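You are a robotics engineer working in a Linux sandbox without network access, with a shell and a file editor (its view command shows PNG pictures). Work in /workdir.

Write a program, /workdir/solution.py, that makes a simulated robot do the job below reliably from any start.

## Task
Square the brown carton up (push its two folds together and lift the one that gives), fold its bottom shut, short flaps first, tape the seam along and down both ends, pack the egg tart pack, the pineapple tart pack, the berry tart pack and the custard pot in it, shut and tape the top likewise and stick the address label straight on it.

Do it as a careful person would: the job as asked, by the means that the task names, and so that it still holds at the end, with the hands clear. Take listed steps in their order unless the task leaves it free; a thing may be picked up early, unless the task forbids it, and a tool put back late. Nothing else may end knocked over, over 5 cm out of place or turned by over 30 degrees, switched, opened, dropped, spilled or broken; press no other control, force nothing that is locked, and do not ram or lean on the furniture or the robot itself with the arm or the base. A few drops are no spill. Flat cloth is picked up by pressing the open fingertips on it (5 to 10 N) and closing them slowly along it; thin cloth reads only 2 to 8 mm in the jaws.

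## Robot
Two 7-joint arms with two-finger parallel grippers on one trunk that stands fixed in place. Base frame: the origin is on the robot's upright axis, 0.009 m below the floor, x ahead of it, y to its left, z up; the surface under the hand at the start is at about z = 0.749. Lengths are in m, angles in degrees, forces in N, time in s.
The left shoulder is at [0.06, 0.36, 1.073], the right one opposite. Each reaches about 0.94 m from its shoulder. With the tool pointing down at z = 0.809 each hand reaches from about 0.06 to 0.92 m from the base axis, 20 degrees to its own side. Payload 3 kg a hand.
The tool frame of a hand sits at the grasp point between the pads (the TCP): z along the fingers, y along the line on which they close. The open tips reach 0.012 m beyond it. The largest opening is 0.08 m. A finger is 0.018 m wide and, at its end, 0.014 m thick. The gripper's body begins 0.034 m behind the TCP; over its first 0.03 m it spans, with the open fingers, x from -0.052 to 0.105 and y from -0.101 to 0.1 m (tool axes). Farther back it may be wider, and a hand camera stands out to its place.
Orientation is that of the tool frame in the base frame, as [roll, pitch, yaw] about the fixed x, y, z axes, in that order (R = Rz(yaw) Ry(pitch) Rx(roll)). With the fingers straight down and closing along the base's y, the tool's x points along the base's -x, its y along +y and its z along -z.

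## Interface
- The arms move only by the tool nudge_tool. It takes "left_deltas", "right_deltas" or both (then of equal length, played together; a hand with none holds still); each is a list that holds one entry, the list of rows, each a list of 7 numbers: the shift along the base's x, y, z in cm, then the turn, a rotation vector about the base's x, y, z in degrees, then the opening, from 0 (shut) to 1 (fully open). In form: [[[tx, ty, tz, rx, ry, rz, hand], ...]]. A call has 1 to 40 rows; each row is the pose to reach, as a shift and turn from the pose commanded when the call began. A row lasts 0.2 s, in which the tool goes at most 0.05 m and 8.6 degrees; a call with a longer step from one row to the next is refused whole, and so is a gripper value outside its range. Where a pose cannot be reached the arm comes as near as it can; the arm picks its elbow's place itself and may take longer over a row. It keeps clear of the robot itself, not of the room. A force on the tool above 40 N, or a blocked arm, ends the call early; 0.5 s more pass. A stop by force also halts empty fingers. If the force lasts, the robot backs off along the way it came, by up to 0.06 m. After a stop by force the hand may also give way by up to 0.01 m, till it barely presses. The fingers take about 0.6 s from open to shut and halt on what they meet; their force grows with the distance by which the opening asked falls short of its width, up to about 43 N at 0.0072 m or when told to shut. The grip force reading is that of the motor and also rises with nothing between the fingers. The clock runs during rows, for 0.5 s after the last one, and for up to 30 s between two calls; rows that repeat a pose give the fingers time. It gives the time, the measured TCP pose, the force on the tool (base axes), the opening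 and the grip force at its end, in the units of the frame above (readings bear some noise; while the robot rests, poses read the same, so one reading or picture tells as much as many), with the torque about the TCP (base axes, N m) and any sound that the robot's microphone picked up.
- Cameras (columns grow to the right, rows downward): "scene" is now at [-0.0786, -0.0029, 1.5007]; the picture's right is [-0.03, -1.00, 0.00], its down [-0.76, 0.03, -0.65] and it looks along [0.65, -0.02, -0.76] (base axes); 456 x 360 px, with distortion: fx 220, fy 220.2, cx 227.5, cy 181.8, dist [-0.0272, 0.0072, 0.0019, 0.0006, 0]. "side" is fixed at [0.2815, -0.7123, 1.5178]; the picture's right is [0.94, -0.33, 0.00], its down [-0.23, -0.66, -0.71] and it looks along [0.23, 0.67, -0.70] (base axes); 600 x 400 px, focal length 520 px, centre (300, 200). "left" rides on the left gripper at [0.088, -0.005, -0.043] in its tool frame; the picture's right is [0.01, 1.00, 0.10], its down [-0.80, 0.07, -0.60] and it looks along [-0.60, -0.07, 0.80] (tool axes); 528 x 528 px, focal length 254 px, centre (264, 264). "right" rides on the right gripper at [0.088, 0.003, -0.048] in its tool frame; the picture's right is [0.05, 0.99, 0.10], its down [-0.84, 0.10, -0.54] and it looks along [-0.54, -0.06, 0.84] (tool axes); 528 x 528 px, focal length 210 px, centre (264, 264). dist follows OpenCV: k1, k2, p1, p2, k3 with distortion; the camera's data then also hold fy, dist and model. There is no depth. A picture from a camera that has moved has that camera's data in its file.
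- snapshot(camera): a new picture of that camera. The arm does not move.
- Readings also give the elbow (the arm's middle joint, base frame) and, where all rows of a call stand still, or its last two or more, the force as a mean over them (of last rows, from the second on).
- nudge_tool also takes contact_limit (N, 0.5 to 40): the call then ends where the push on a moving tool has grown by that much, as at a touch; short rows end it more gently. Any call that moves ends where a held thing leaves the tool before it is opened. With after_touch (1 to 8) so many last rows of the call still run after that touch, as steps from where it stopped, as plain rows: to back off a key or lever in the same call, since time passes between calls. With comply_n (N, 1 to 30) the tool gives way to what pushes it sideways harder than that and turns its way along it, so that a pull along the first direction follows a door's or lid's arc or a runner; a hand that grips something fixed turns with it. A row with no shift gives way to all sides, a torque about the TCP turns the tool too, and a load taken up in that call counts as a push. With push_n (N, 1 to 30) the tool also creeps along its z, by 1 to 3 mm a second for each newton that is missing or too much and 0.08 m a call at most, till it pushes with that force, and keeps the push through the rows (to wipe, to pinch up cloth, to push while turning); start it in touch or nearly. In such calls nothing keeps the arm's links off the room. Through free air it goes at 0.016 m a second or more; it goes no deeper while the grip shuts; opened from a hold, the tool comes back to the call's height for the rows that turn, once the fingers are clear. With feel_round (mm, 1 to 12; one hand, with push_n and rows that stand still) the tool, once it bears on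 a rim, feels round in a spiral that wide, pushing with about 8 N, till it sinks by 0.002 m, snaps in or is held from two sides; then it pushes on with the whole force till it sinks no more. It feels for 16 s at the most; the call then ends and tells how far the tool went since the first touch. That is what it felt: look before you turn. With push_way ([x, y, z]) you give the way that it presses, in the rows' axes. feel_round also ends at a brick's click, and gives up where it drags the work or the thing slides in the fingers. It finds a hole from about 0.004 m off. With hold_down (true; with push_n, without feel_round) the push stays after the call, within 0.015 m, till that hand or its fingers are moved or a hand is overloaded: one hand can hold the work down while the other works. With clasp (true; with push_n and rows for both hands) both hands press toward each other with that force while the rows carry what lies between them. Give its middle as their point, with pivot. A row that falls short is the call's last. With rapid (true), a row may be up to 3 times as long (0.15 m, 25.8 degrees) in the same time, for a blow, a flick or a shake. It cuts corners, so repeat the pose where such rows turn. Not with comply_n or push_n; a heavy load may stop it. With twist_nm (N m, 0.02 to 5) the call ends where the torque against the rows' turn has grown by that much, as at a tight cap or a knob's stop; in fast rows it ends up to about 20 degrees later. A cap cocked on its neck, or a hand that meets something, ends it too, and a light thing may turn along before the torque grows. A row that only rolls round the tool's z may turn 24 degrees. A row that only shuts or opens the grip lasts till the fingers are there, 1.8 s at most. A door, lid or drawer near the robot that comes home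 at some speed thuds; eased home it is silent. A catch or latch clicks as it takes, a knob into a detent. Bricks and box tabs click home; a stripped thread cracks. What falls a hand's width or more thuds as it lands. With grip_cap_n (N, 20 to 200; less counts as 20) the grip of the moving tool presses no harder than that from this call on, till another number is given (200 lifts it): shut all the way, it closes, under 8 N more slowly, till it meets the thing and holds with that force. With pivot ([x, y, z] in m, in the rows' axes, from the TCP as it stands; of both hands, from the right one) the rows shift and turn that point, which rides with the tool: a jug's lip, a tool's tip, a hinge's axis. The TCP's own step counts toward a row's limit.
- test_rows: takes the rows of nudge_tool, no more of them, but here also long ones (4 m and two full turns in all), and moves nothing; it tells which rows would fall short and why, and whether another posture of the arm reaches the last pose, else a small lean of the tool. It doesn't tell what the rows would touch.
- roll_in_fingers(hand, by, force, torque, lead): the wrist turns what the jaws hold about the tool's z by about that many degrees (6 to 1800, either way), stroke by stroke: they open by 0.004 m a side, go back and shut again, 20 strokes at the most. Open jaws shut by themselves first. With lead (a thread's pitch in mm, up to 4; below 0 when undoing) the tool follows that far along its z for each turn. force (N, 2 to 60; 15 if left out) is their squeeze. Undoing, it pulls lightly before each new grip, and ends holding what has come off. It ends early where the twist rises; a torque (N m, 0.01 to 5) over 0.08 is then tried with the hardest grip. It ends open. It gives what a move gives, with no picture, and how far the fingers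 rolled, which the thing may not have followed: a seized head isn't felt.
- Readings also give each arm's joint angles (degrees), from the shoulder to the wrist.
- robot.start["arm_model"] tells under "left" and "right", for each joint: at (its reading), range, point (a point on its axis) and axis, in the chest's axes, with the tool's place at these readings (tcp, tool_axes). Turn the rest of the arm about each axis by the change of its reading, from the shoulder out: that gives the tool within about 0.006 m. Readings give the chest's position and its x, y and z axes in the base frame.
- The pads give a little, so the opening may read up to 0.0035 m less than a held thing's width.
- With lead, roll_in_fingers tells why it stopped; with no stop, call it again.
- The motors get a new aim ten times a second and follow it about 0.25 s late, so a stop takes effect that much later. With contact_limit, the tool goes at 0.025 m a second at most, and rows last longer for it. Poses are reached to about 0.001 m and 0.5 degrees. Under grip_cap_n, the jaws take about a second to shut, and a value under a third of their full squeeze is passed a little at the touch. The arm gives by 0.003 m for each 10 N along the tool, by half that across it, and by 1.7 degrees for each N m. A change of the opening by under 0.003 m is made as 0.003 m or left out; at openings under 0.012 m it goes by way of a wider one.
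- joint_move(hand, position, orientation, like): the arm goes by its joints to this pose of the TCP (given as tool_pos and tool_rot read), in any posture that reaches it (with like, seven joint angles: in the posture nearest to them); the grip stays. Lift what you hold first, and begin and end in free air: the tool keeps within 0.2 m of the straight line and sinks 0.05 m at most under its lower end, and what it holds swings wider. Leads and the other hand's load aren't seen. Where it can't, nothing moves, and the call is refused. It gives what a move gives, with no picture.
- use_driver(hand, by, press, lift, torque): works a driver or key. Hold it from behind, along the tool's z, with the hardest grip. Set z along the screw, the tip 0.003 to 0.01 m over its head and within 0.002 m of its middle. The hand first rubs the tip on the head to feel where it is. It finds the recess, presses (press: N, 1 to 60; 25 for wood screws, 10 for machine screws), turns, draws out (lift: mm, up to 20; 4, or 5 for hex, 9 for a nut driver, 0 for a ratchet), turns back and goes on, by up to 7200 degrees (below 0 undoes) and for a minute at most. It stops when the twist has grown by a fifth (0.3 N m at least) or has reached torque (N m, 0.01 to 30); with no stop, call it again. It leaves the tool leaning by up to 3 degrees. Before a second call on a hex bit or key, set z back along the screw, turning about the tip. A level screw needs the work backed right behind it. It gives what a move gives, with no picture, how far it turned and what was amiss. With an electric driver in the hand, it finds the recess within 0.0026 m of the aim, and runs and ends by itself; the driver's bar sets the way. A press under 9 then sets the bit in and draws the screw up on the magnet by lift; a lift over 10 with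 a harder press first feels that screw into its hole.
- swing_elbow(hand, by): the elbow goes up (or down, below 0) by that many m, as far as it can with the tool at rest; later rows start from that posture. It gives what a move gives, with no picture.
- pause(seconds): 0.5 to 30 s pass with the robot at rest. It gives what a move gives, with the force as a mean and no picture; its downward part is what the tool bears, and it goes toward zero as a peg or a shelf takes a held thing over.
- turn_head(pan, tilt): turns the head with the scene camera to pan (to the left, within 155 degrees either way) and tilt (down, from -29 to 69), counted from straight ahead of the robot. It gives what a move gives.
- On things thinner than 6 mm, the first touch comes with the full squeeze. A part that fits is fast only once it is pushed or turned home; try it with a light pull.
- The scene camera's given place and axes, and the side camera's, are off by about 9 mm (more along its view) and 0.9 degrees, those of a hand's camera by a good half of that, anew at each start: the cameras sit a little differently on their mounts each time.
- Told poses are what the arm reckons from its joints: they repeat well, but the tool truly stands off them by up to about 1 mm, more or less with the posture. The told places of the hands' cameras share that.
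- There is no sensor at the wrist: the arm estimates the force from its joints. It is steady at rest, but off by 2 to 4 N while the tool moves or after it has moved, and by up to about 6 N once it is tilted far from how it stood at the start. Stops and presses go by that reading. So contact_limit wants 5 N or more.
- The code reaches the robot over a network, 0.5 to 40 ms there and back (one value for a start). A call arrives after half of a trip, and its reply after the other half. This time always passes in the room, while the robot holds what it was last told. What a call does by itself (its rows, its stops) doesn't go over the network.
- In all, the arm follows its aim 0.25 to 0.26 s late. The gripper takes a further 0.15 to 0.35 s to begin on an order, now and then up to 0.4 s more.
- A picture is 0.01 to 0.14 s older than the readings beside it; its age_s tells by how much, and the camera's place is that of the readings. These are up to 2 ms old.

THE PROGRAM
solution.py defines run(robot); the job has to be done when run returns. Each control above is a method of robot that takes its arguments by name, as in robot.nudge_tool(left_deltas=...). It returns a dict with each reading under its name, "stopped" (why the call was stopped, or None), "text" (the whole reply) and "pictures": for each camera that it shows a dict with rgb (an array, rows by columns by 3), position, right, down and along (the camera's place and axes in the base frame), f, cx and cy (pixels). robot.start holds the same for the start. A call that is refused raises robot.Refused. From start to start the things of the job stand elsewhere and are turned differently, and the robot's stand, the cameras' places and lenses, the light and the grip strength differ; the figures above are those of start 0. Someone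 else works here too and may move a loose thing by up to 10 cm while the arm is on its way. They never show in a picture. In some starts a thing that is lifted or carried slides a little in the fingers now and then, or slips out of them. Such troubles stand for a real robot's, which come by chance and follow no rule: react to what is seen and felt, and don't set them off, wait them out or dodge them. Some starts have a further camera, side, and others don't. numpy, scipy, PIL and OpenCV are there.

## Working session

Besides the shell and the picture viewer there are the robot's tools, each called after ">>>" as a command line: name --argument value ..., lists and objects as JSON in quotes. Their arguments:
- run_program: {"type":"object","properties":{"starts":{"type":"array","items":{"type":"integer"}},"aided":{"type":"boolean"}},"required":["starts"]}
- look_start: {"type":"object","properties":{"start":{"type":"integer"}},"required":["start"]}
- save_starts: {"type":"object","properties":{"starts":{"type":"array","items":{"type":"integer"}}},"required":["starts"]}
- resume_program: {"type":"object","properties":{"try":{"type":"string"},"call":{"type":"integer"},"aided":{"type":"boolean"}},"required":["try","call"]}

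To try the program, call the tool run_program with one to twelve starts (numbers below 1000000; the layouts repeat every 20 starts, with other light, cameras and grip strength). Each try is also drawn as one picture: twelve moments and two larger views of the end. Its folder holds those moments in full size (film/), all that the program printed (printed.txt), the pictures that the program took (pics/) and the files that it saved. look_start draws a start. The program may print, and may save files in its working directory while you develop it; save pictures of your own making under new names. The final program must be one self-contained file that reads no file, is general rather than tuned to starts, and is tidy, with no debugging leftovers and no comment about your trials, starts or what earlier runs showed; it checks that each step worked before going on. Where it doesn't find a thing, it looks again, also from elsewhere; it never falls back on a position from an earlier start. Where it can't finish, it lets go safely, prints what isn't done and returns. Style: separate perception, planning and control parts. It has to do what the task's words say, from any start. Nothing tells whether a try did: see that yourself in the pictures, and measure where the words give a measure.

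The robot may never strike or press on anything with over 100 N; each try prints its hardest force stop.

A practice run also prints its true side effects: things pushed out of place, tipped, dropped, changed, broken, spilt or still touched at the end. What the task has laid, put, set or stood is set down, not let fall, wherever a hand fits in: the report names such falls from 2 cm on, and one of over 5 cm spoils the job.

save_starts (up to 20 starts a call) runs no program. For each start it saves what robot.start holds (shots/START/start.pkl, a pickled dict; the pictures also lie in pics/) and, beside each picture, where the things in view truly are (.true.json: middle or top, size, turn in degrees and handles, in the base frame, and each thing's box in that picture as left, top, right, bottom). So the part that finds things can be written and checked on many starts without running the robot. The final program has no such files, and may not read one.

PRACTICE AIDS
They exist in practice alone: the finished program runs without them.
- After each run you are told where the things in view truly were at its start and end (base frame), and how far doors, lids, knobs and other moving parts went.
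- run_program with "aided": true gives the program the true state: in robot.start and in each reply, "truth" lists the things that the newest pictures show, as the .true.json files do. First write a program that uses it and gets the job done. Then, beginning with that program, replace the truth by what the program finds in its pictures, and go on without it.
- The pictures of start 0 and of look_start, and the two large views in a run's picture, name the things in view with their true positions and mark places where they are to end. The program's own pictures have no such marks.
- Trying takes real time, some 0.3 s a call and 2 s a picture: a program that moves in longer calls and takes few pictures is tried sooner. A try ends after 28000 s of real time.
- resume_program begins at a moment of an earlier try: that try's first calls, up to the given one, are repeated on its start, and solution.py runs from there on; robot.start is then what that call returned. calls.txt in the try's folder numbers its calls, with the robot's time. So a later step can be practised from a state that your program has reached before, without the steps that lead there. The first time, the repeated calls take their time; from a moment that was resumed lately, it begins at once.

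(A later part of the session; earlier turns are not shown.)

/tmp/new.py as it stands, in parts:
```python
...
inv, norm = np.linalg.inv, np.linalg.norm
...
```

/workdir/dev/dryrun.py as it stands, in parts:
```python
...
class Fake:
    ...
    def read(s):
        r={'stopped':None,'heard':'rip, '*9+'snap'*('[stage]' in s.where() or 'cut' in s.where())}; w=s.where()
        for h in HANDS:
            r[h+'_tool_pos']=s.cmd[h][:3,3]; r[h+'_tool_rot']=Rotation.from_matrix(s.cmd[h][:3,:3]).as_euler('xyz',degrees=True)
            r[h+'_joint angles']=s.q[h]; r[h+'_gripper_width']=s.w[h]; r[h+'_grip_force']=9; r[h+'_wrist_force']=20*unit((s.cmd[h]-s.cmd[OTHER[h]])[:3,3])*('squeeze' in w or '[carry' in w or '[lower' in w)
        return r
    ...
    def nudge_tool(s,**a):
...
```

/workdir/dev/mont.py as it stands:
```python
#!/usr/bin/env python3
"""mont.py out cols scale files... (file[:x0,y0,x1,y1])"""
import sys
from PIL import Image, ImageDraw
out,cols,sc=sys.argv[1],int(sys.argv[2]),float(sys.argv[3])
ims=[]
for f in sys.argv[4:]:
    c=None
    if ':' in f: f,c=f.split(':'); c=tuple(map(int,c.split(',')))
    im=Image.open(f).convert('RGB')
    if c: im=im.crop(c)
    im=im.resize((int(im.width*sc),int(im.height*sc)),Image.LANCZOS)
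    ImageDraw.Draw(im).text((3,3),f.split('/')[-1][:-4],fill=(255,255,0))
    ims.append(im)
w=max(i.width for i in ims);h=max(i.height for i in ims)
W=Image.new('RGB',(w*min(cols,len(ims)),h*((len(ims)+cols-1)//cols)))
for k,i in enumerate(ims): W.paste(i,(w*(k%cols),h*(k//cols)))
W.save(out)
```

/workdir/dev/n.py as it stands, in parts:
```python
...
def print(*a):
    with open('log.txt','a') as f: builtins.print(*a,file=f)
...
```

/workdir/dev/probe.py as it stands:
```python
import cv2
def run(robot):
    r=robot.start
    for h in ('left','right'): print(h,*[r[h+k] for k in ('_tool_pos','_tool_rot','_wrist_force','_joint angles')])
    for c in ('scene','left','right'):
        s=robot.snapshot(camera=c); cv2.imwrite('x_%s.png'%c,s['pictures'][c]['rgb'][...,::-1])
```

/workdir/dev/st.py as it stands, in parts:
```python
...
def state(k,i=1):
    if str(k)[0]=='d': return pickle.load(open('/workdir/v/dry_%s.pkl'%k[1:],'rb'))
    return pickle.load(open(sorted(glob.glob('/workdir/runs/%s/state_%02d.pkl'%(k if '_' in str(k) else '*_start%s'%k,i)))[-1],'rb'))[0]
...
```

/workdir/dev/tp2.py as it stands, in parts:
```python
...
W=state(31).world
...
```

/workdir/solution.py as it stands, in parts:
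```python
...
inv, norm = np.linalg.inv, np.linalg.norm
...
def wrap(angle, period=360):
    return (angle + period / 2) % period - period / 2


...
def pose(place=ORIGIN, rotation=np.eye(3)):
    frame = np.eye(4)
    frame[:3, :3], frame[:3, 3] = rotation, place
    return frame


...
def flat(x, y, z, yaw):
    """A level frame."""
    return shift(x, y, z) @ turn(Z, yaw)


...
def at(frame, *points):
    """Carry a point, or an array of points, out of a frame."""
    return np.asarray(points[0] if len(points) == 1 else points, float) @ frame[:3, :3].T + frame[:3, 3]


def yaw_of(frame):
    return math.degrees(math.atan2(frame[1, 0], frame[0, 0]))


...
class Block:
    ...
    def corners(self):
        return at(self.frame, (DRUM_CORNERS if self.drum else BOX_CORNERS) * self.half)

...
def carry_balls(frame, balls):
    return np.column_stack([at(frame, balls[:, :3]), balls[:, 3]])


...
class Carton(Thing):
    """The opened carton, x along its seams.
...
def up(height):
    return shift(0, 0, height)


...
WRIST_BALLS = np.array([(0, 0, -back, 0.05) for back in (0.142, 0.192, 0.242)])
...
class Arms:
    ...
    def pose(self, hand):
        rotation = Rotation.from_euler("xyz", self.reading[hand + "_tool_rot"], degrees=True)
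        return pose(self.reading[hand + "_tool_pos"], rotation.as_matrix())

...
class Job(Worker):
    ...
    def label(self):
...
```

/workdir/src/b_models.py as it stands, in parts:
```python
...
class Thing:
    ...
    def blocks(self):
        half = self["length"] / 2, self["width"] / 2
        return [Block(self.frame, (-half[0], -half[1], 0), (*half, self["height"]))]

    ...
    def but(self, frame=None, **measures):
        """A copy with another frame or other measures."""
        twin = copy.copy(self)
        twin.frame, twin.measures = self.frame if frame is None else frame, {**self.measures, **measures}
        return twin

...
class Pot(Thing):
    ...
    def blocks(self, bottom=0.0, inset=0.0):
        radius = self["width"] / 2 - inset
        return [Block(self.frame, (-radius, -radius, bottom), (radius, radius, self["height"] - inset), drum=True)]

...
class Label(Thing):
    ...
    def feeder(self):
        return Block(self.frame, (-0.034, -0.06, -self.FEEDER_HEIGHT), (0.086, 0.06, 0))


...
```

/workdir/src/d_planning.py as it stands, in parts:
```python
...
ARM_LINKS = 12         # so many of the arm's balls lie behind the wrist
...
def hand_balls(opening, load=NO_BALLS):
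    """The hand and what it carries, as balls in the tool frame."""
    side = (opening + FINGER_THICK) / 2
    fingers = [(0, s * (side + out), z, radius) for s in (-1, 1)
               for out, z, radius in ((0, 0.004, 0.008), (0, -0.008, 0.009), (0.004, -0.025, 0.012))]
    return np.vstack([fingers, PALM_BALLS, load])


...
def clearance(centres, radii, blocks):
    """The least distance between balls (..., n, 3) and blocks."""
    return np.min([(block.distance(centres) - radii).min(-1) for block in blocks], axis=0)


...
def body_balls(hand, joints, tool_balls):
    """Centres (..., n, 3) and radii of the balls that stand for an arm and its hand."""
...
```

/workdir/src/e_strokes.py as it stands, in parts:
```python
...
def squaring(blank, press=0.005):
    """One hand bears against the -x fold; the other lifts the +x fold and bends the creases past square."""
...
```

View /workdir/v/m.png

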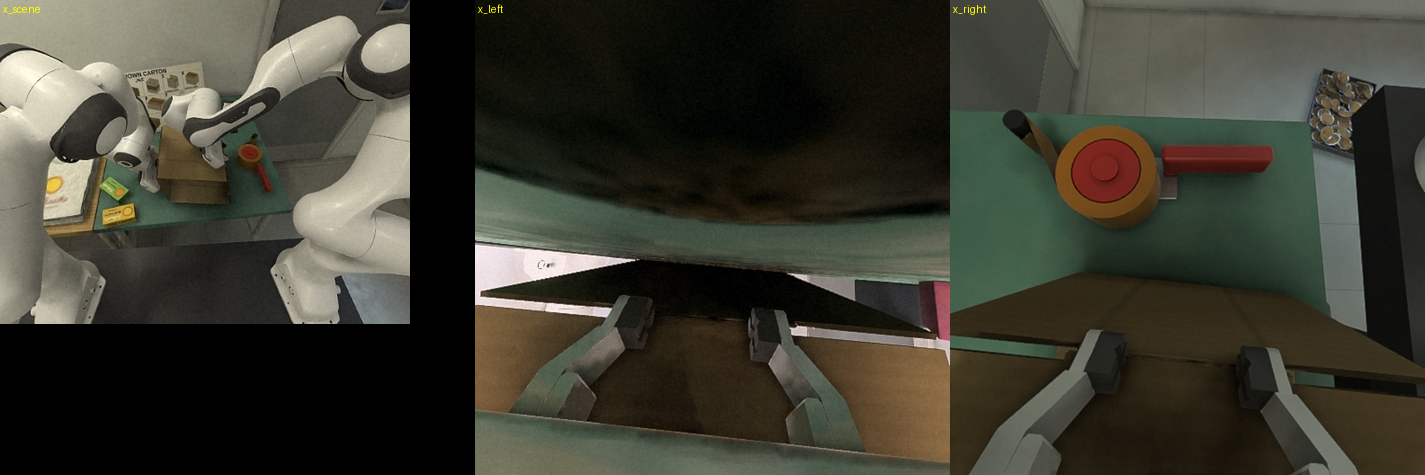

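```bash
cd /workdir
sed -n '/^def recognise/,/^def [a-z_]*(/p' src/c_perception.py; sed -n '/^def plan_route/,/^def [a-z_]*(/p' src/d_planning.py | head -16; sed -n '/^def setting_down/,/^def [a-z_]*(/p' src/e_strokes.py; grep -n "Blank" src/*.py | cut -c1-140; cp dev/probe.py solution.py
```

```text
def recognise(world, thing, views, freedoms=PLACE, anywhere=False):
    """Update a thing from pictures, seeking it where it was or anywhere on the table. Gives the fit, 0 if it is poor."""
    starts, freedoms, others = [thing], freedoms + thing.unsettled(), world.hiding(thing)
    if anywhere:
        level = world.height + (thing.FEEDER_HEIGHT if thing is world.label else 0)
        places = TABLE_GRID[world.table.distance(TABLE_GRID + 0.5 * Z) < 0.03] + level * Z
        if isinstance(thing, Pot):
            places = places[world.goods[0].blocks()[0].distance(places) > 0.015]    # its body is coloured like that pack
        starts += [twin for rest in thing.rests() for twin in guess(thing, rest, views, places)]
    twin, score = max((fit(start, views, freedoms, others) for start in starts), key=lambda found: found[1])
    if score < GOOD_FIT:
        return 0
    thing.become(right_way_round(twin, views) if anywhere else twin)
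    return score


def take_stock(world, views, spots):
def plan_route(hand, start, goal, tool_balls, other_arm, blocks, caution):
    """Postures that lead from start to goal in straight joint moves, or None.

    They keep margins from the things, the columns and the other arm; only close to its ends a route may be as tight
    as these are. A caution under 1 lessens the margins.
    """
    def room(joints):
        body = body_balls(hand, joints, tool_balls)
        return np.column_stack([clearance(*body, blocks + ROBOT_BLOCKS), column_gap(*body), gap_between(body, other_arm)])

    def free(joints):
        tight = [room_there - 0.003 + 0.001 * caution ** 2 * abs(joints - end).max(1, keepdims=True)
                 for end, room_there in zip(ends, room_at_ends)]
        return (room(joints) >= np.minimum(np.minimum(*tight), caution * np.array([0.035, 0.035, 0.1]))).all(1)

    def leg_is_free(i, j):
def setting_down(hand, tool):
    """Down to a pose and up again."""
    over, near = up(0.09) @ tool, up(0.025) @ tool
    return {"near": solo(hand, [over, near]), "down": solo(hand, [tool]), "leave": solo(hand, [over])}


def packing(carton, hand, thing, grip, end, floor, camera_side):
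src/b_models.py:132:class Blank(Thing):
src/b_models.py:214:        self.carton, self.gun, self.label = Blank(), Gun(), Label()
src/c_perception.py:290:    if not (isinstance(thing, Blank) or thing.lies()):
src/g_job.py:177:        if isinstance(self.world.carton, Blank):
```

>>> resume_program --try "093_start77012" --call 96 --aided true

```text
start 77012: the program ran to its end; ended at 187 s after 3 calls; force stops 0; side effects: berry tarts is still touched; picture: runs/096_start77012/film.png
truly, at the start (base frame, m): brown carton middle [0.496, -0.103, 0.734], turned -95.0 degrees; egg tart pack middle [0.422, 0.11, 0.749], turned -77.0 degrees; brown carton inside top [0.452, -0.098, 0.816], turned -95.0 degrees; pineapple tart pack middle [0.557, 0.13, 0.749], turned 142.0 degrees; berry tart pack middle [0.695, -0.115, 0.749], turned -32.0 degrees; custard pot middle [0.691, 0.037, 0.76], turned -27.0 degrees; address label middle [0.738, -0.476, 0.808], turned -95.0 degrees; brown carton back top flap middle [0.573, -0.27, 0.744], turned to 0.0 degrees (shut 90.0, open 0.0); brown carton back wall middle [0.482, -0.262, 0.744], turned to 178.0 degrees (shut 90.0, open 0.0); brown carton back bottom flap middle [0.391, -0.253, 0.744], turned to 0.0 degrees (shut 90.0, open 0.0); brown carton front top flap middle [0.587, -0.111, 0.734], turned to 0.0 degrees (shut 90.0, open 0.0); red tape gun middle [0.474, -0.481, 0.761], turned 0.0 degrees; brown carton left top flap middle [0.587, -0.071, 0.741], turned to 0.0 degrees (shut 90.0, open 0.0); brown carton left wall middle [0.5, -0.063, 0.741], turned to 2.0 degrees (shut 90.0, open 0.0); brown carton front bottom flap middle [0.405, -0.094, 0.734], turned to 0.0 degrees (shut 90.0,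 open 0.0); brown carton left bottom flap middle [0.413, -0.055, 0.741], turned to 0.0 degrees (shut 90.0, open 0.0)
truly, at the end (base frame, m): brown carton middle [0.486, -0.225, 0.734], turned -95.0 degrees; egg tart pack middle [0.422, 0.11, 0.749], turned -77.0 degrees; brown carton inside top [0.441, -0.221, 0.816], turned -95.0 degrees; pineapple tart pack middle [0.557, 0.13, 0.749], turned 142.0 degrees; berry tart pack middle [0.635, -0.445, 0.79], turned -32.0 degrees; custard pot middle [0.691, 0.037, 0.76], turned -27.0 degrees; address label middle [0.738, -0.476, 0.808], turned -95.0 degrees; brown carton right top flap middle [0.563, -0.352, 0.816], turned to 0.0 degrees (shut 90.0, open 0.0); red tape gun middle [0.474, -0.481, 0.761], turned 0.0 degrees; label feeder middle [0.764, -0.479, 0.77], turned -95.0 degrees; brown carton front top flap middle [0.577, -0.233, 0.734], turned to 0.0 degrees (shut 90.0, open 0.0); brown carton back top flap middle [0.577, -0.229, 0.898], turned to 0.0 degrees (shut 90.0, open 0.0); brown carton right bottom flap middle [0.389, -0.337, 0.816], turned to 0.0 degrees (shut 90.0, open 0.0); brown carton back wall middle [0.486, -0.222, 0.898], turned to 88.8 degrees (shut 90.0, open 0.0); washing-up liquid middle [0.912, -0.477, 0.845], turned -162.0 degrees; brown carton front bottom flap middle [0.395, -0.217, 0.734], turned to 0.1 degrees (shut 90.0, open 0.0)
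truly, parts that move: brown carton back top flap turns from 90 (shut) to 0 (open) degrees: 0 at the start, 0 to 0 on the way, 0 at the end; brown carton back wall turns from 90 (shut) to 0 (open) degrees: 178 at the start, 45 to 178 on the way, 88.8 at the end; brown carton back bottom flap turns from 90 (shut) to 0 (open) degrees: 0 at the start, 0 to 0 on the way, 0 at the end; brown carton front top flap turns from 90 (shut) to 0 (open) degrees: 0 at the start, 0 to 0 on the way, 0 at the end; brown carton left top flap turns from 90 (shut) to 0 (open) degrees: 0 at the start, 0 to 0 on the way, -0 at the end; brown carton left wall turns from 90 (shut) to 0 (open) degrees: 2 at the start, 2 to 135 on the way, 91.2 at the end; brown carton front bottom flap turns from 90 (shut) to 0 (open) degrees: 0 at the start, 0 to 0.1 on the way, 0.1 at the end; brown carton left bottom flap turns from 90 (shut) to 0 (open) degrees: 0 at the start, 0 to 0 on the way, -0 at the end
left [0.3463, 0.5607, 1.201] [-180.0, 0.0, -155.2] [0.5, 0.2, 0.0] [-35.5, -38.0, 0.3, 135.0, 0.3, 83.0, -10.4]
right [0.6308, -0.4413, 0.8007] [179.8, -11.0, 148.0] [-1.5, 0.6, 1.3] [-58.0, 51.0, 52.3, 109.9, -43.6, 55.1, 49.4]
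```

```bash
cd /workdir && cp bak/final_093.py solution.py; cd dev; python3 mont.py /workdir/v/m.png 2 1 ../runs/096_start77012/x_{scene,right}.png
```

```text
(no output)
```

View /workdir/v/m.png

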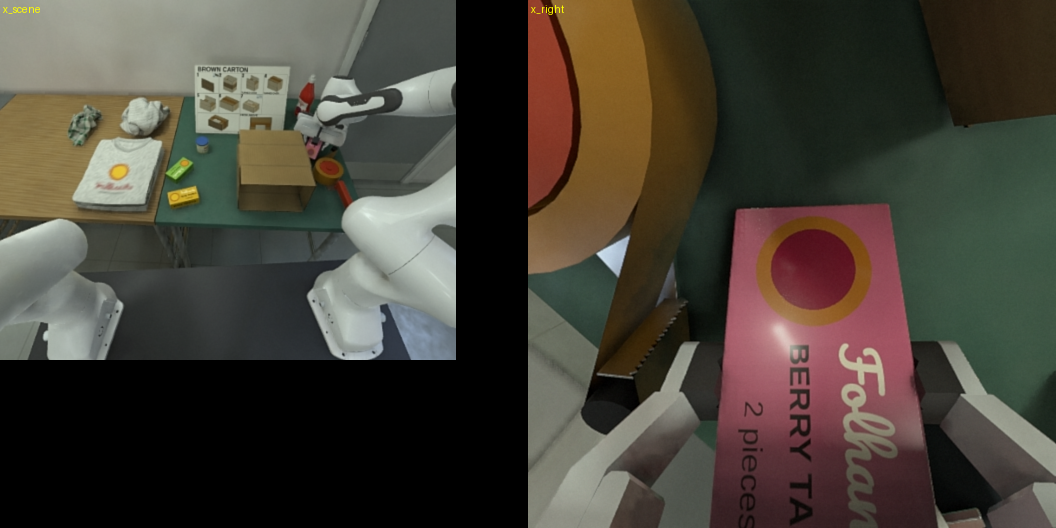

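```bash
cd /workdir && cmp solution.py bak/final_093.py && echo "solution = final_093"; cd dev; cat > /tmp/g.py <<'EOF'
from st import *
J=state('087_start52',2); W=J.world
W.carton.frame=flat(0.486,-0.2235,W.height,-95 if abs(wrap(yaw_of(W.carton.frame)+95))<90 else 85)
q=np.array([-58.0,51.0,52.3,109.9,-43.6,55.1,49.4]); dz=W.height-.732
T=up(dz)@pose((0.6308,-0.4413,0.8007),Rotation.from_euler('xyz',(179.8,-11,148),degrees=True).as_matrix())
B=np.vstack([hand_balls(.052),WRIST_BALLS]); C=carry_balls(T,B); c,r=body_balls('right',q,hand_balls(.052))
gun=W.gun.but(flat(.474,-.481,W.height,0))
for n,bl in (('carton',W.carton.blocks()),('gun',gun.blocks()),('feeder',[W.feeder]),('label',W.label.blocks()),('clutter',W.fixed[3:])):
    d=np.array([clearance(b[None,:3],b[3:],bl) for b in C]); i=d.argmin(); e=np.array([clearance(a[None]+dz*Z,b[None],bl) for a,b in zip(c[:ARM_LINKS+3],r)])
    print(n,round(1000*d[i]),B[i].round(3),'links',round(1000*e.min()),e.argmin())
print('carton corner in tool frame',[at(inv(T),(x,y,z+dz)).round(3).tolist() for x,y,z in ((.603,-.358,.896),(.616,-.354,.90),(.55,-.353,.9))])
print('feeder corners',at(inv(T),W.feeder.corners()[W.feeder.corners()[:,2]>.78]).round(3).tolist())
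EOF
python3 -c "exec(open('/tmp/g.py').read())"; grep -n "^PALM_BALLS" -B1 -A5 ../src/d_planning.py; sed -n '/^class Thing/,/^class Pack/p' ../src/b_models.py | grep -A6 "def but\|def rests"
```

```text
solution = final_093
carton 27 [ 0.088  0.    -0.061  0.021] links 72 14
gun 26 [ 0.    -0.033  0.004  0.008] links 113 14
feeder 39 [-0.036  0.    -0.06   0.017] links 94 14
label 27 [ 0.     0.037 -0.025  0.012] links 87 14
clutter 108 [ 0.     0.08  -0.058  0.023] links 167 14
carton corner in tool frame [[0.085, 0.056, -0.08], [0.077, 0.066, -0.086], [0.132, 0.032, -0.075]]
feeder corners [[-0.101, -0.042, -0.026], [-0.049, 0.065, -0.016], [-0.207, 0.011, -0.047], [-0.154, 0.118, -0.036]]
17-FINGER_THICK = 0.014   # along the tool's y
18:PALM_BALLS = np.array([(0, y, z, 0.023) for y in (-0.08, -0.055, -0.028, 0, 0.028, 0.055, 0.08) for z in (-0.058, -0.088)]
19-                      + [(0.088, 0, -0.061, 0.021), (0.088, 0, -0.09, 0.018), (0.07, 0, -0.125, 0.03),
20-                         (-0.036, 0, -0.06, 0.017), (-0.036, 0, -0.09, 0.017), (0, 0.065, -0.125, 0.028)])
21-ARM_RADII = np.array([0.065, 0.062, 0.062, 0.062, 0.06, 0.06, 0.055, 0.036, 0.036, 0.058, 0.055, 0.05, 0.05, 0.05, 0.048])
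22-ARM_LINKS = 12         # so many of the arm's balls lie behind the wrist
23-ROBOT_BLOCKS = [Block(pose(), (-0.3, -0.5, 0), (0.2, 0.5, 0.75)), Block(pose(), (-0.22, -0.1, 0), (-0.02, 0.1, 1.6))]
    def rests(self):
        """The frames over the origin in which it can come to rest."""
        return [pose()]

    def lies(self):
        """Whether it has tipped over."""
        return self.frame[2, 2] < 0.5
--
    def but(self, frame=None, **measures):
        """A copy with another frame or other measures."""
        twin = copy.copy(self)
        twin.frame, twin.measures = self.frame if frame is None else frame, {**self.measures, **measures}
        return twin

    def varied(self, name, steps):
```

```bash
cd /workdir && cat > solution.py <<'EOF'
import numpy as np
def run(robot):
    o=(robot.start['right_gripper_width']-0.001)/0.08
    for k in range(10):
        r=robot.nudge_tool(right_deltas=[[[0,0,-0.15,0,0,0,o]]*3])
        print(r['right_tool_pos'][2],r['right_wrist_force'],r['right_ft_torque'])
        if r['stopped'] or np.linalg.norm(r['right_wrist_force'])>14: break
EOF
```

```text
(no output)
```

>>> resume_program --try "093_start77012" --call 96

```text
start 77012: the program ran to its end; ended at 193 s after 5 calls; force stops 0; side effects: berry tarts is still touched; picture: runs/097_start77012/film.png
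truly, at the start (base frame, m): brown carton middle [0.496, -0.103, 0.734], turned -95.0 degrees; egg tart pack middle [0.422, 0.11, 0.749], turned -77.0 degrees; brown carton inside top [0.452, -0.098, 0.816], turned -95.0 degrees; pineapple tart pack middle [0.557, 0.13, 0.749], turned 142.0 degrees; berry tart pack middle [0.695, -0.115, 0.749], turned -32.0 degrees; custard pot middle [0.691, 0.037, 0.76], turned -27.0 degrees; address label middle [0.738, -0.476, 0.808], turned -95.0 degrees; brown carton back top flap middle [0.573, -0.27, 0.744], turned to 0.0 degrees (shut 90.0, open 0.0); brown carton back wall middle [0.482, -0.262, 0.744], turned to 178.0 degrees (shut 90.0, open 0.0); brown carton back bottom flap middle [0.391, -0.253, 0.744], turned to 0.0 degrees (shut 90.0, open 0.0); brown carton front top flap middle [0.587, -0.111, 0.734], turned to 0.0 degrees (shut 90.0, open 0.0); red tape gun middle [0.474, -0.481, 0.761], turned 0.0 degrees; brown carton left top flap middle [0.587, -0.071, 0.741], turned to 0.0 degrees (shut 90.0, open 0.0); brown carton left wall middle [0.5, -0.063, 0.741], turned to 2.0 degrees (shut 90.0, open 0.0); brown carton front bottom flap middle [0.405, -0.094, 0.734], turned to 0.0 degrees (shut 90.0, open 0.0); brown carton left bottom flap middle [0.413, -0.055, 0.741], turned to 0.0 degrees (shut 90.0, open 0.0)
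truly, at the end (base frame, m): brown carton middle [0.486, -0.225, 0.734], turned -95.0 degrees; egg tart pack middle [0.422, 0.11, 0.749], turned -77.0 degrees; pineapple tart pack middle [0.557, 0.13, 0.749], turned 142.0 degrees; berry tart pack middle [0.636, -0.444, 0.787], turned -33.0 degrees; custard pot middle [0.691, 0.037, 0.76], turned -27.0 degrees; address label middle [0.738, -0.476, 0.808], turned -95.0 degrees; brown carton right top flap middle [0.563, -0.352, 0.816], turned to 0.0 degrees (shut 90.0, open 0.0); red tape gun middle [0.474, -0.481, 0.761], turned 0.0 degrees; label feeder middle [0.764, -0.479, 0.77], turned -95.0 degrees; brown carton front top flap middle [0.577, -0.233, 0.734], turned to 0.0 degrees (shut 90.0, open 0.0); brown carton back top flap middle [0.577, -0.229, 0.898], turned to 0.0 degrees (shut 90.0, open 0.0); brown carton right bottom flap middle [0.389, -0.337, 0.816], turned to 0.0 degrees (shut 90.0, open 0.0); brown carton back wall middle [0.486, -0.222, 0.898], turned to 88.8 degrees (shut 90.0, open 0.0); washing-up liquid middle [0.912, -0.477, 0.845], turned -162.0 degrees; brown carton front bottom flap middle [0.395, -0.217, 0.734], turned to 0.1 degrees (shut 90.0, open 0.0); brown carton left top flap middle [0.583, -0.109, 0.816], turned to -0.0 degrees (shut 90.0, open 0.0)
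truly, parts that move: brown carton back top flap turns from 90 (shut) to 0 (open) degrees: 0 at the start, 0 to 0 on the way, 0 at the end; brown carton back wall turns from 90 (shut) to 0 (open) degrees: 178 at the start, 88.8 to 178 on the way, 88.8 at the end; brown carton back bottom flap turns from 90 (shut) to 0 (open) degrees: 0 at the start, 0 to 0 on the way, 0 at the end; brown carton front top flap turns from 90 (shut) to 0 (open) degrees: 0 at the start, 0 to 0 on the way, 0 at the end; brown carton left top flap turns from 90 (shut) to 0 (open) degrees: 0 at the start, 0 to 0 on the way, -0 at the end; brown carton left wall turns from 90 (shut) to 0 (open) degrees: 2 at the start, 2 to 2 on the way, 2 at the end; brown carton front bottom flap turns from 90 (shut) to 0 (open) degrees: 0 at the start, 0 to 0.1 on the way, 0.1 at the end; brown carton left bottom flap turns from 90 (shut) to 0 (open) degrees: 0 at the start, 0 to 0 on the way, 0 at the end
0.8003 [-4.0, 1.2, 3.5] [-0.23, -0.13, 0.22]
0.8 [-4.4, 1.1, 5.3] [-0.18, -0.13, 0.1]
0.7995 [-4.1, 1.5, 7.3] [-0.17, -0.27, 0.11]
0.7986 [-5.7, 1.5, 10.0] [-0.19, -0.39, 0.01]
0.7981 [-7.2, 1.2, 12.7] [-0.28, -0.66, 0.05]
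```

```bash
cd /workdir && cp bak/final_093.py solution.py
```

```text
(no output)
```

```bash
cd /workdir && cmp solution.py bak/final_093.py && echo "solution = final_093"; dev/mk /tmp/new.py >/dev/null; cmp /tmp/new.py bak/final_093.py && echo "src unchanged"; sed -n '/    def varied/,/^class Pack/p' src/b_models.py; sed -n '/^def guess/,/^def [a-z_]*(/p' src/c_perception.py; sed -n '/^def fit(/,/^def [a-z_]*(/p' src/c_perception.py; sed -n '/^def subdivide/,/^def [a-z_]*(/p' src/*.py | head -16; grep -n "world.blocks\|self.blocks(" src/*.py | cut -c1-150
```

```text
solution = final_093
src unchanged
    def varied(self, name, steps):
        """A copy with one freedom or measure changed by so many mm or degrees."""
        if name in self.SHIFTS:
            return self.but(self.frame @ shift(self.SHIFTS[name] * steps / 1000))
        if name in self.TURNS:
            return self.but(self.frame @ turn(self.TURNS[name], steps))
        return self.but(**{name: self[name] + steps / (1000 if name in ("length", "width", "height") else 1)})

    def offset_from(self, twin):
        """How far any part of the thing lies from where a copy's frame would put it."""
        corners = np.vstack([block.corners() for block in self.blocks()])
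        return norm(at(twin.frame @ inv(self.frame), corners) - corners, axis=1).max()

    def become(self, twin):
        self.frame, self.measures = twin.frame, twin.measures


class Pack(Thing):
    def varied(self, name, steps):
        on_its_side = {"y": "z", "z": "y", "yaw": "pitch", "pitch": "yaw"}
        return super().varied(on_its_side.get(name, name) if self.lies() else name, steps)

    def offset_from(self, twin):
        return apart(self.lid().frame, self.but(twin.frame).lid().frame)[0]


class Gun(Thing):
    """The tape gun on its side, x toward the roller that presses the tape on."""
    period = 360
    MIDDLE, ROLLER = 0.029, np.array([0.141, -0.05, 0.029])

    def __init__(self):
        super().__init__("tape gun", "red to orange", width=0.022)

    def blocks(self):
        return [Block(self.frame, (-0.151, -0.0285, 0.016), (-0.025, -0.0075, 0.041)),
                Block(self.frame, (-0.0172, -0.044, 0.006), (0.0908, 0.064, 0.055), drum=True),
                Block(self.frame, (0.022, -0.005, 0), (0.052, 0.025, 0.058), drum=True),
                Block(self.frame, (0.08, -0.0625, 0), (0.154, -0.02, 0.055))]

    def coloured_blocks(self):
        return self.blocks()[:2]


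class Label(Thing):
    """x points from its free end toward the feeder."""
    FEEDER_HEIGHT = 0.075

    def __init__(self):
        super().__init__("address label", "white", length=0.115, width=0.077, height=0.0002)

    def feeder(self):
        return Block(self.frame, (-0.034, -0.06, -self.FEEDER_HEIGHT), (0.086, 0.06, 0))


class Blank(Thing):
    """The carton while it lies flat, x toward the fold that gives: the one far from the slots in its upper layer."""
    FOLD = 0.2
    SLOTS = np.array([[(x, y, 0.01) for y in (-0.11, -0.09, -0.07, 0.07, 0.09, 0.11)] for x in np.arange(-0.046, -0.032, 0.001)])

    def __init__(self):
        super().__init__("flat carton", "brown")

    def blocks(self, bottom=0.0):
        return [Block(self.frame, (-0.196, -0.131, bottom), (0.199, 0.131, 0.0115)),
                Block(self.frame, (-self.FOLD, -0.05, bottom), (self.FOLD, 0.05, 0.0115))]

    def coloured_blocks(self):
        return self.blocks(0.006)


class Carton(Thing):
    """The opened carton, x along its seams.

    `tip` is its turn about x: 0 upright, -90 with its top toward +y, -180 bottom up. `skew` is how far it is
    out of square. The flaps are named by their end and side; 0 is in line with the wall, 90 is shut.
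    """
    HALF = np.array([0.1237, 0.0837])
    BOARD, WALL, FLAP = 0.004, 0.101, 0.08
    SIDES = {"+x": 0, "+y": 90, "-x": 180, "-y": 270}

    def __init__(self):
        flaps = {end + side: 0 for end in ("bottom", "top") for side in self.SIDES}
        super().__init__("carton", "brown", tip=-90, skew=0, **flaps)

    def _boards(self, middle):
        boards = []
        for side, angle in self.SIDES.items():
            short = side[1] == "x"
            way = turn(Z, angle)[:3, 0] * (self.HALF[int(not short)] - self.BOARD / 2)
            skew = turn(Z, self["skew"])
            wall = middle @ (shift(way) @ skew if short else shift(at(skew, way))) @ turn(Z, angle)
            corner = np.array([self.BOARD / 2, self.HALF[int(short)] - self.BOARD, self.WALL / 2])
            boards.append(Block(wall, -corner, corner))
            for end, over in (("top", 0), ("bottom", 180)):
                hinge = wall @ turn(X, over) @ shift(0, 0, corner[2] - short * self.BOARD) @ turn(Y, -self[end + side])
                half = corner[0], corner[1] - short * 0.003
                boards.append(Block(hinge, (-half[0], -half[1], 0), (*half, self.FLAP)))
        return boards

    def middle(self):
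        """The frame in the middle between its walls, z toward its top."""
        tipped = turn(X, self["tip"])
        return self.frame @ shift(0, 0, -min(board.corners()[:, 2].min() for board in self._boards(tipped))) @ tipped

    def blocks(self):
        return self._boards(self.middle())

    def unsettled(self):
        return ("skew",) if self["tip"] == -90 or abs(self["skew"]) > 1.5 else ()

    def bent(self, end, **angles):
        """A copy with the short (x) or long (y) flaps at an end bent to an angle."""
        return self.but(**{end + sign + axis: angle for axis, angle in angles.items() for sign in "+-"})

    def stands_open(self):
        return self["tip"] == -360 and self["top+y"] < 80

    def upper_end(self):
        return "bottom" if self["tip"] == -180 else "top"

    def deck(self):
        """The level frame in the middle of its upper face, flaps shut."""
        rise = (self.WALL + self.BOARD) / 2 if self["tip"] % 180 == 0 else self.HALF[1]
        return pose(self.middle()[:3, 3] + rise * Z, self.frame[:3, :3])

    def seam_end(self, end):
        """The level frame at an end (-1 or 1) of the upper seam, x outward."""
        return self.deck() @ turn(Z, 90 - 90 * end) @ shift(self.HALF[0], 0, 0)


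class World:
    """What is known of the table and the things on it."""

    def __init__(self):
        self.goods = [Pack("egg tart pack", "yellow"), Pack("pineapple tart pack", "lime"),
                      Pack("berry tart pack", "pink"), Pot()]
        self.carton, self.gun, self.label = Blank(), Gun(), Label()
        self.table, self.feeder, self.height = None, None, 0.745
        # Until the table has been seen, the arms keep well above it.
        self.fixed = [Block(pose(), (0.2, -1, 0), (1.3, 1, 0.84)), Block(pose(), (0.78, -1, 0), (1.3, 1, 1.02))]
        self.packed, self.held = [], {}    # held: {hand: (thing, the tool's pose in the thing's frame)}

    def loose(self):
        """The things on the table that a hand can set elsewhere."""
        away = self.packed + [thing for thing, _ in self.held.values()]
        return [thing for thing in [self.gun] + self.goods if thing not in away]

    def blocks(self, but_for=None):
        things = self.loose() + [self.carton] if self.table else []
        return [block for thing in things if thing is not but_for for block in thing.blocks()]

    def obstacles(self, but_for=None):
        return self.fixed + self.blocks(but_for)

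    def hiding(self, thing):
        """The blocks that may stand between a camera and a thing."""
        return [block for other in self.goods + [self.gun, self.carton] if other.main_colour != thing.main_colour
                for block in other.blocks()]

    def lose(self, hand):
        """What a hand held has left it, and should lie about under it."""
        thing, _ = self.held.pop(hand)
        thing.frame = flat(*thing.frame[:2, 3], self.height, yaw_of(thing.frame))

    def load(self, hand, but_for=None):
        """What a hand holds, as balls in its tool frame."""
        thing, grip = self.held.get(hand, (but_for, None))
        if thing is but_for:
            return NO_BALLS
        return thing.but(inv(grip)).balls()


def guess(thing, rest, views, places):
    """Up to three copies of a thing that rests so, placed and turned so that its colour shows all over it and not beside it."""
    def some(points, count):
        return points[np.random.default_rng(0).permutation(len(points))[:count]]

    def share(points, yaw=0):
        return colour_share(views, thing.colour(), places[:, None] + at(turn(Z, yaw), points)).mean(1)

    first_yaw, thing = yaw_of(thing.frame), thing.but(rest)
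    blocks, period = thing.coloured_blocks(), 180 if thing.lies() else thing.period
    within = some(np.vstack([block.points(block.half.max() / 2, 0.004) for block in blocks]), 60)
    corners = np.vstack([block.corners() for block in blocks])
    low, high = corners.min(0), corners.max(0)
    around = Block(pose(), low - (0.02, 0.02, 0), (*high[:2] + 0.02, low[2])).points(0.02)
    around = some(around[Block(pose(), low, high).distance(around) > 0.015], 30)
    middle = within[np.argsort(norm(within[:, :2], axis=1))[:8]]
    places = places[np.argsort(0.6 * share(around[:8]) - share(middle))[:1000]]
    yaws = first_yaw + wrap(np.arange(0, period, 15), period)
    scores = np.array([share(within, yaw) - 0.6 * share(around, yaw) for yaw in yaws])
    for _ in range(3):
        if scores.max() > 0.2:
            i, j = np.unravel_index(scores.argmax(), scores.shape)
            yield thing.but(flat(*places[j], yaws[i]) @ rest)
            scores[np.ix_(abs(wrap(yaws - yaws[i], period)) < 40, norm(places - places[j], axis=1) < 0.04)] = 0


def outline(view, blocks, others):
def fit(thing, views, freedoms, others=(), reaches=(0.025, 0.015, 0.008, 0.004, 0.004)):
    """A copy of the thing whose outline lies on the pictures' edges, and the part of the outline that does."""
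    def corners_of(twin):
        return np.vstack([block.corners() for block in twin.coloured_blocks()])

    nearest = [min(map(view.distance, thing.coloured_blocks())) for view in views]
    for reach in reaches:
        blocks, corners = thing.coloured_blocks(), corners_of(thing)
        variants = np.array([corners_of(thing.varied(name, 1)) for name in freedoms])
        slopes, gaps = [np.zeros((0, len(freedoms)))], [np.zeros(0)]
        for view, near in zip(views, nearest):
            mixes, normals = outline(view, blocks, others)
            if len(mixes):
                spots = view.project(mixes @ corners)
                gaps.append(find_edges(view, thing.colour(), spots, normals, max(2, round(reach * view.lens[0, 0] / near))))
                slopes.append(((view.project(mixes @ variants) - spots) * normals).sum(2).T)
        slopes, gaps, change = np.vstack(slopes), np.nan_to_num(np.hstack(gaps), nan=1e4), np.zeros(len(freedoms))
        for scale in np.geomspace(reach * 400, reach * 150, 6):
            weighted = slopes.T / (1 + ((gaps - slopes @ change) / scale) ** 2) * (gaps < 1e3)
            change = np.linalg.solve(weighted @ slopes + 0.05 * np.eye(len(freedoms)), weighted @ gaps)
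        for name, steps in zip(freedoms, change):
            thing = thing.varied(name, steps)
    return thing, (abs(gaps - slopes @ change) < 2).sum() / (len(gaps) + 4)


def find_table(views, height):
def subdivide(stages, length, angle):
    """Cut stages ({hand: pose}) into short steps: {hand: poses}. A hand that a stage doesn't name waits."""
    rows = {hand: [frame] for stage in stages[::-1] for hand, frame in stage.items()}
    for stage in stages[1:]:
        legs = {hand: (poses[-1], stage.get(hand, poses[-1])) for hand, poses in rows.items()}
        count = max(1, math.ceil((np.array([apart(*leg) for leg in legs.values()]) / (length, angle)).max() - 1e-6))
        for hand, leg in legs.items():
            rows[hand] += [blend(*leg, (i + 1) / count) for i in range(count)]
    return rows


NO_BALLS = np.zeros((0, 4))
BOX_CORNERS = np.array(list(itertools.product((-1, 1), repeat=3)))
DRUM_CORNERS = np.array([(cos(angle), sin(angle), z) for angle in range(0, 360, 15) for z in (-1, 1)])


src/b_models.py:24:        return self.blocks()
src/b_models.py:27:        return np.vstack([block.balls() for block in self.blocks()])
src/b_models.py:57:        corners = np.vstack([block.corners() for block in self.blocks()])
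src/b_models.py:87:        return self.blocks(self["height"] - 0.006)[0]
src/b_models.py:93:        return self.blocks(inset=0.002) if self.lies() else [self.lid()]
src/b_models.py:118:        return self.blocks()[:2]
src/b_models.py:145:        return self.blocks(0.006)
src/b_models.py:230:        return self.fixed + self.blocks(but_for)
src/c_perception.py:363:    world.fixed = [table, side_table, feeder, Clutter(views, spots, table, world.blocks() + world.label.blocks() + [feeder])]
```

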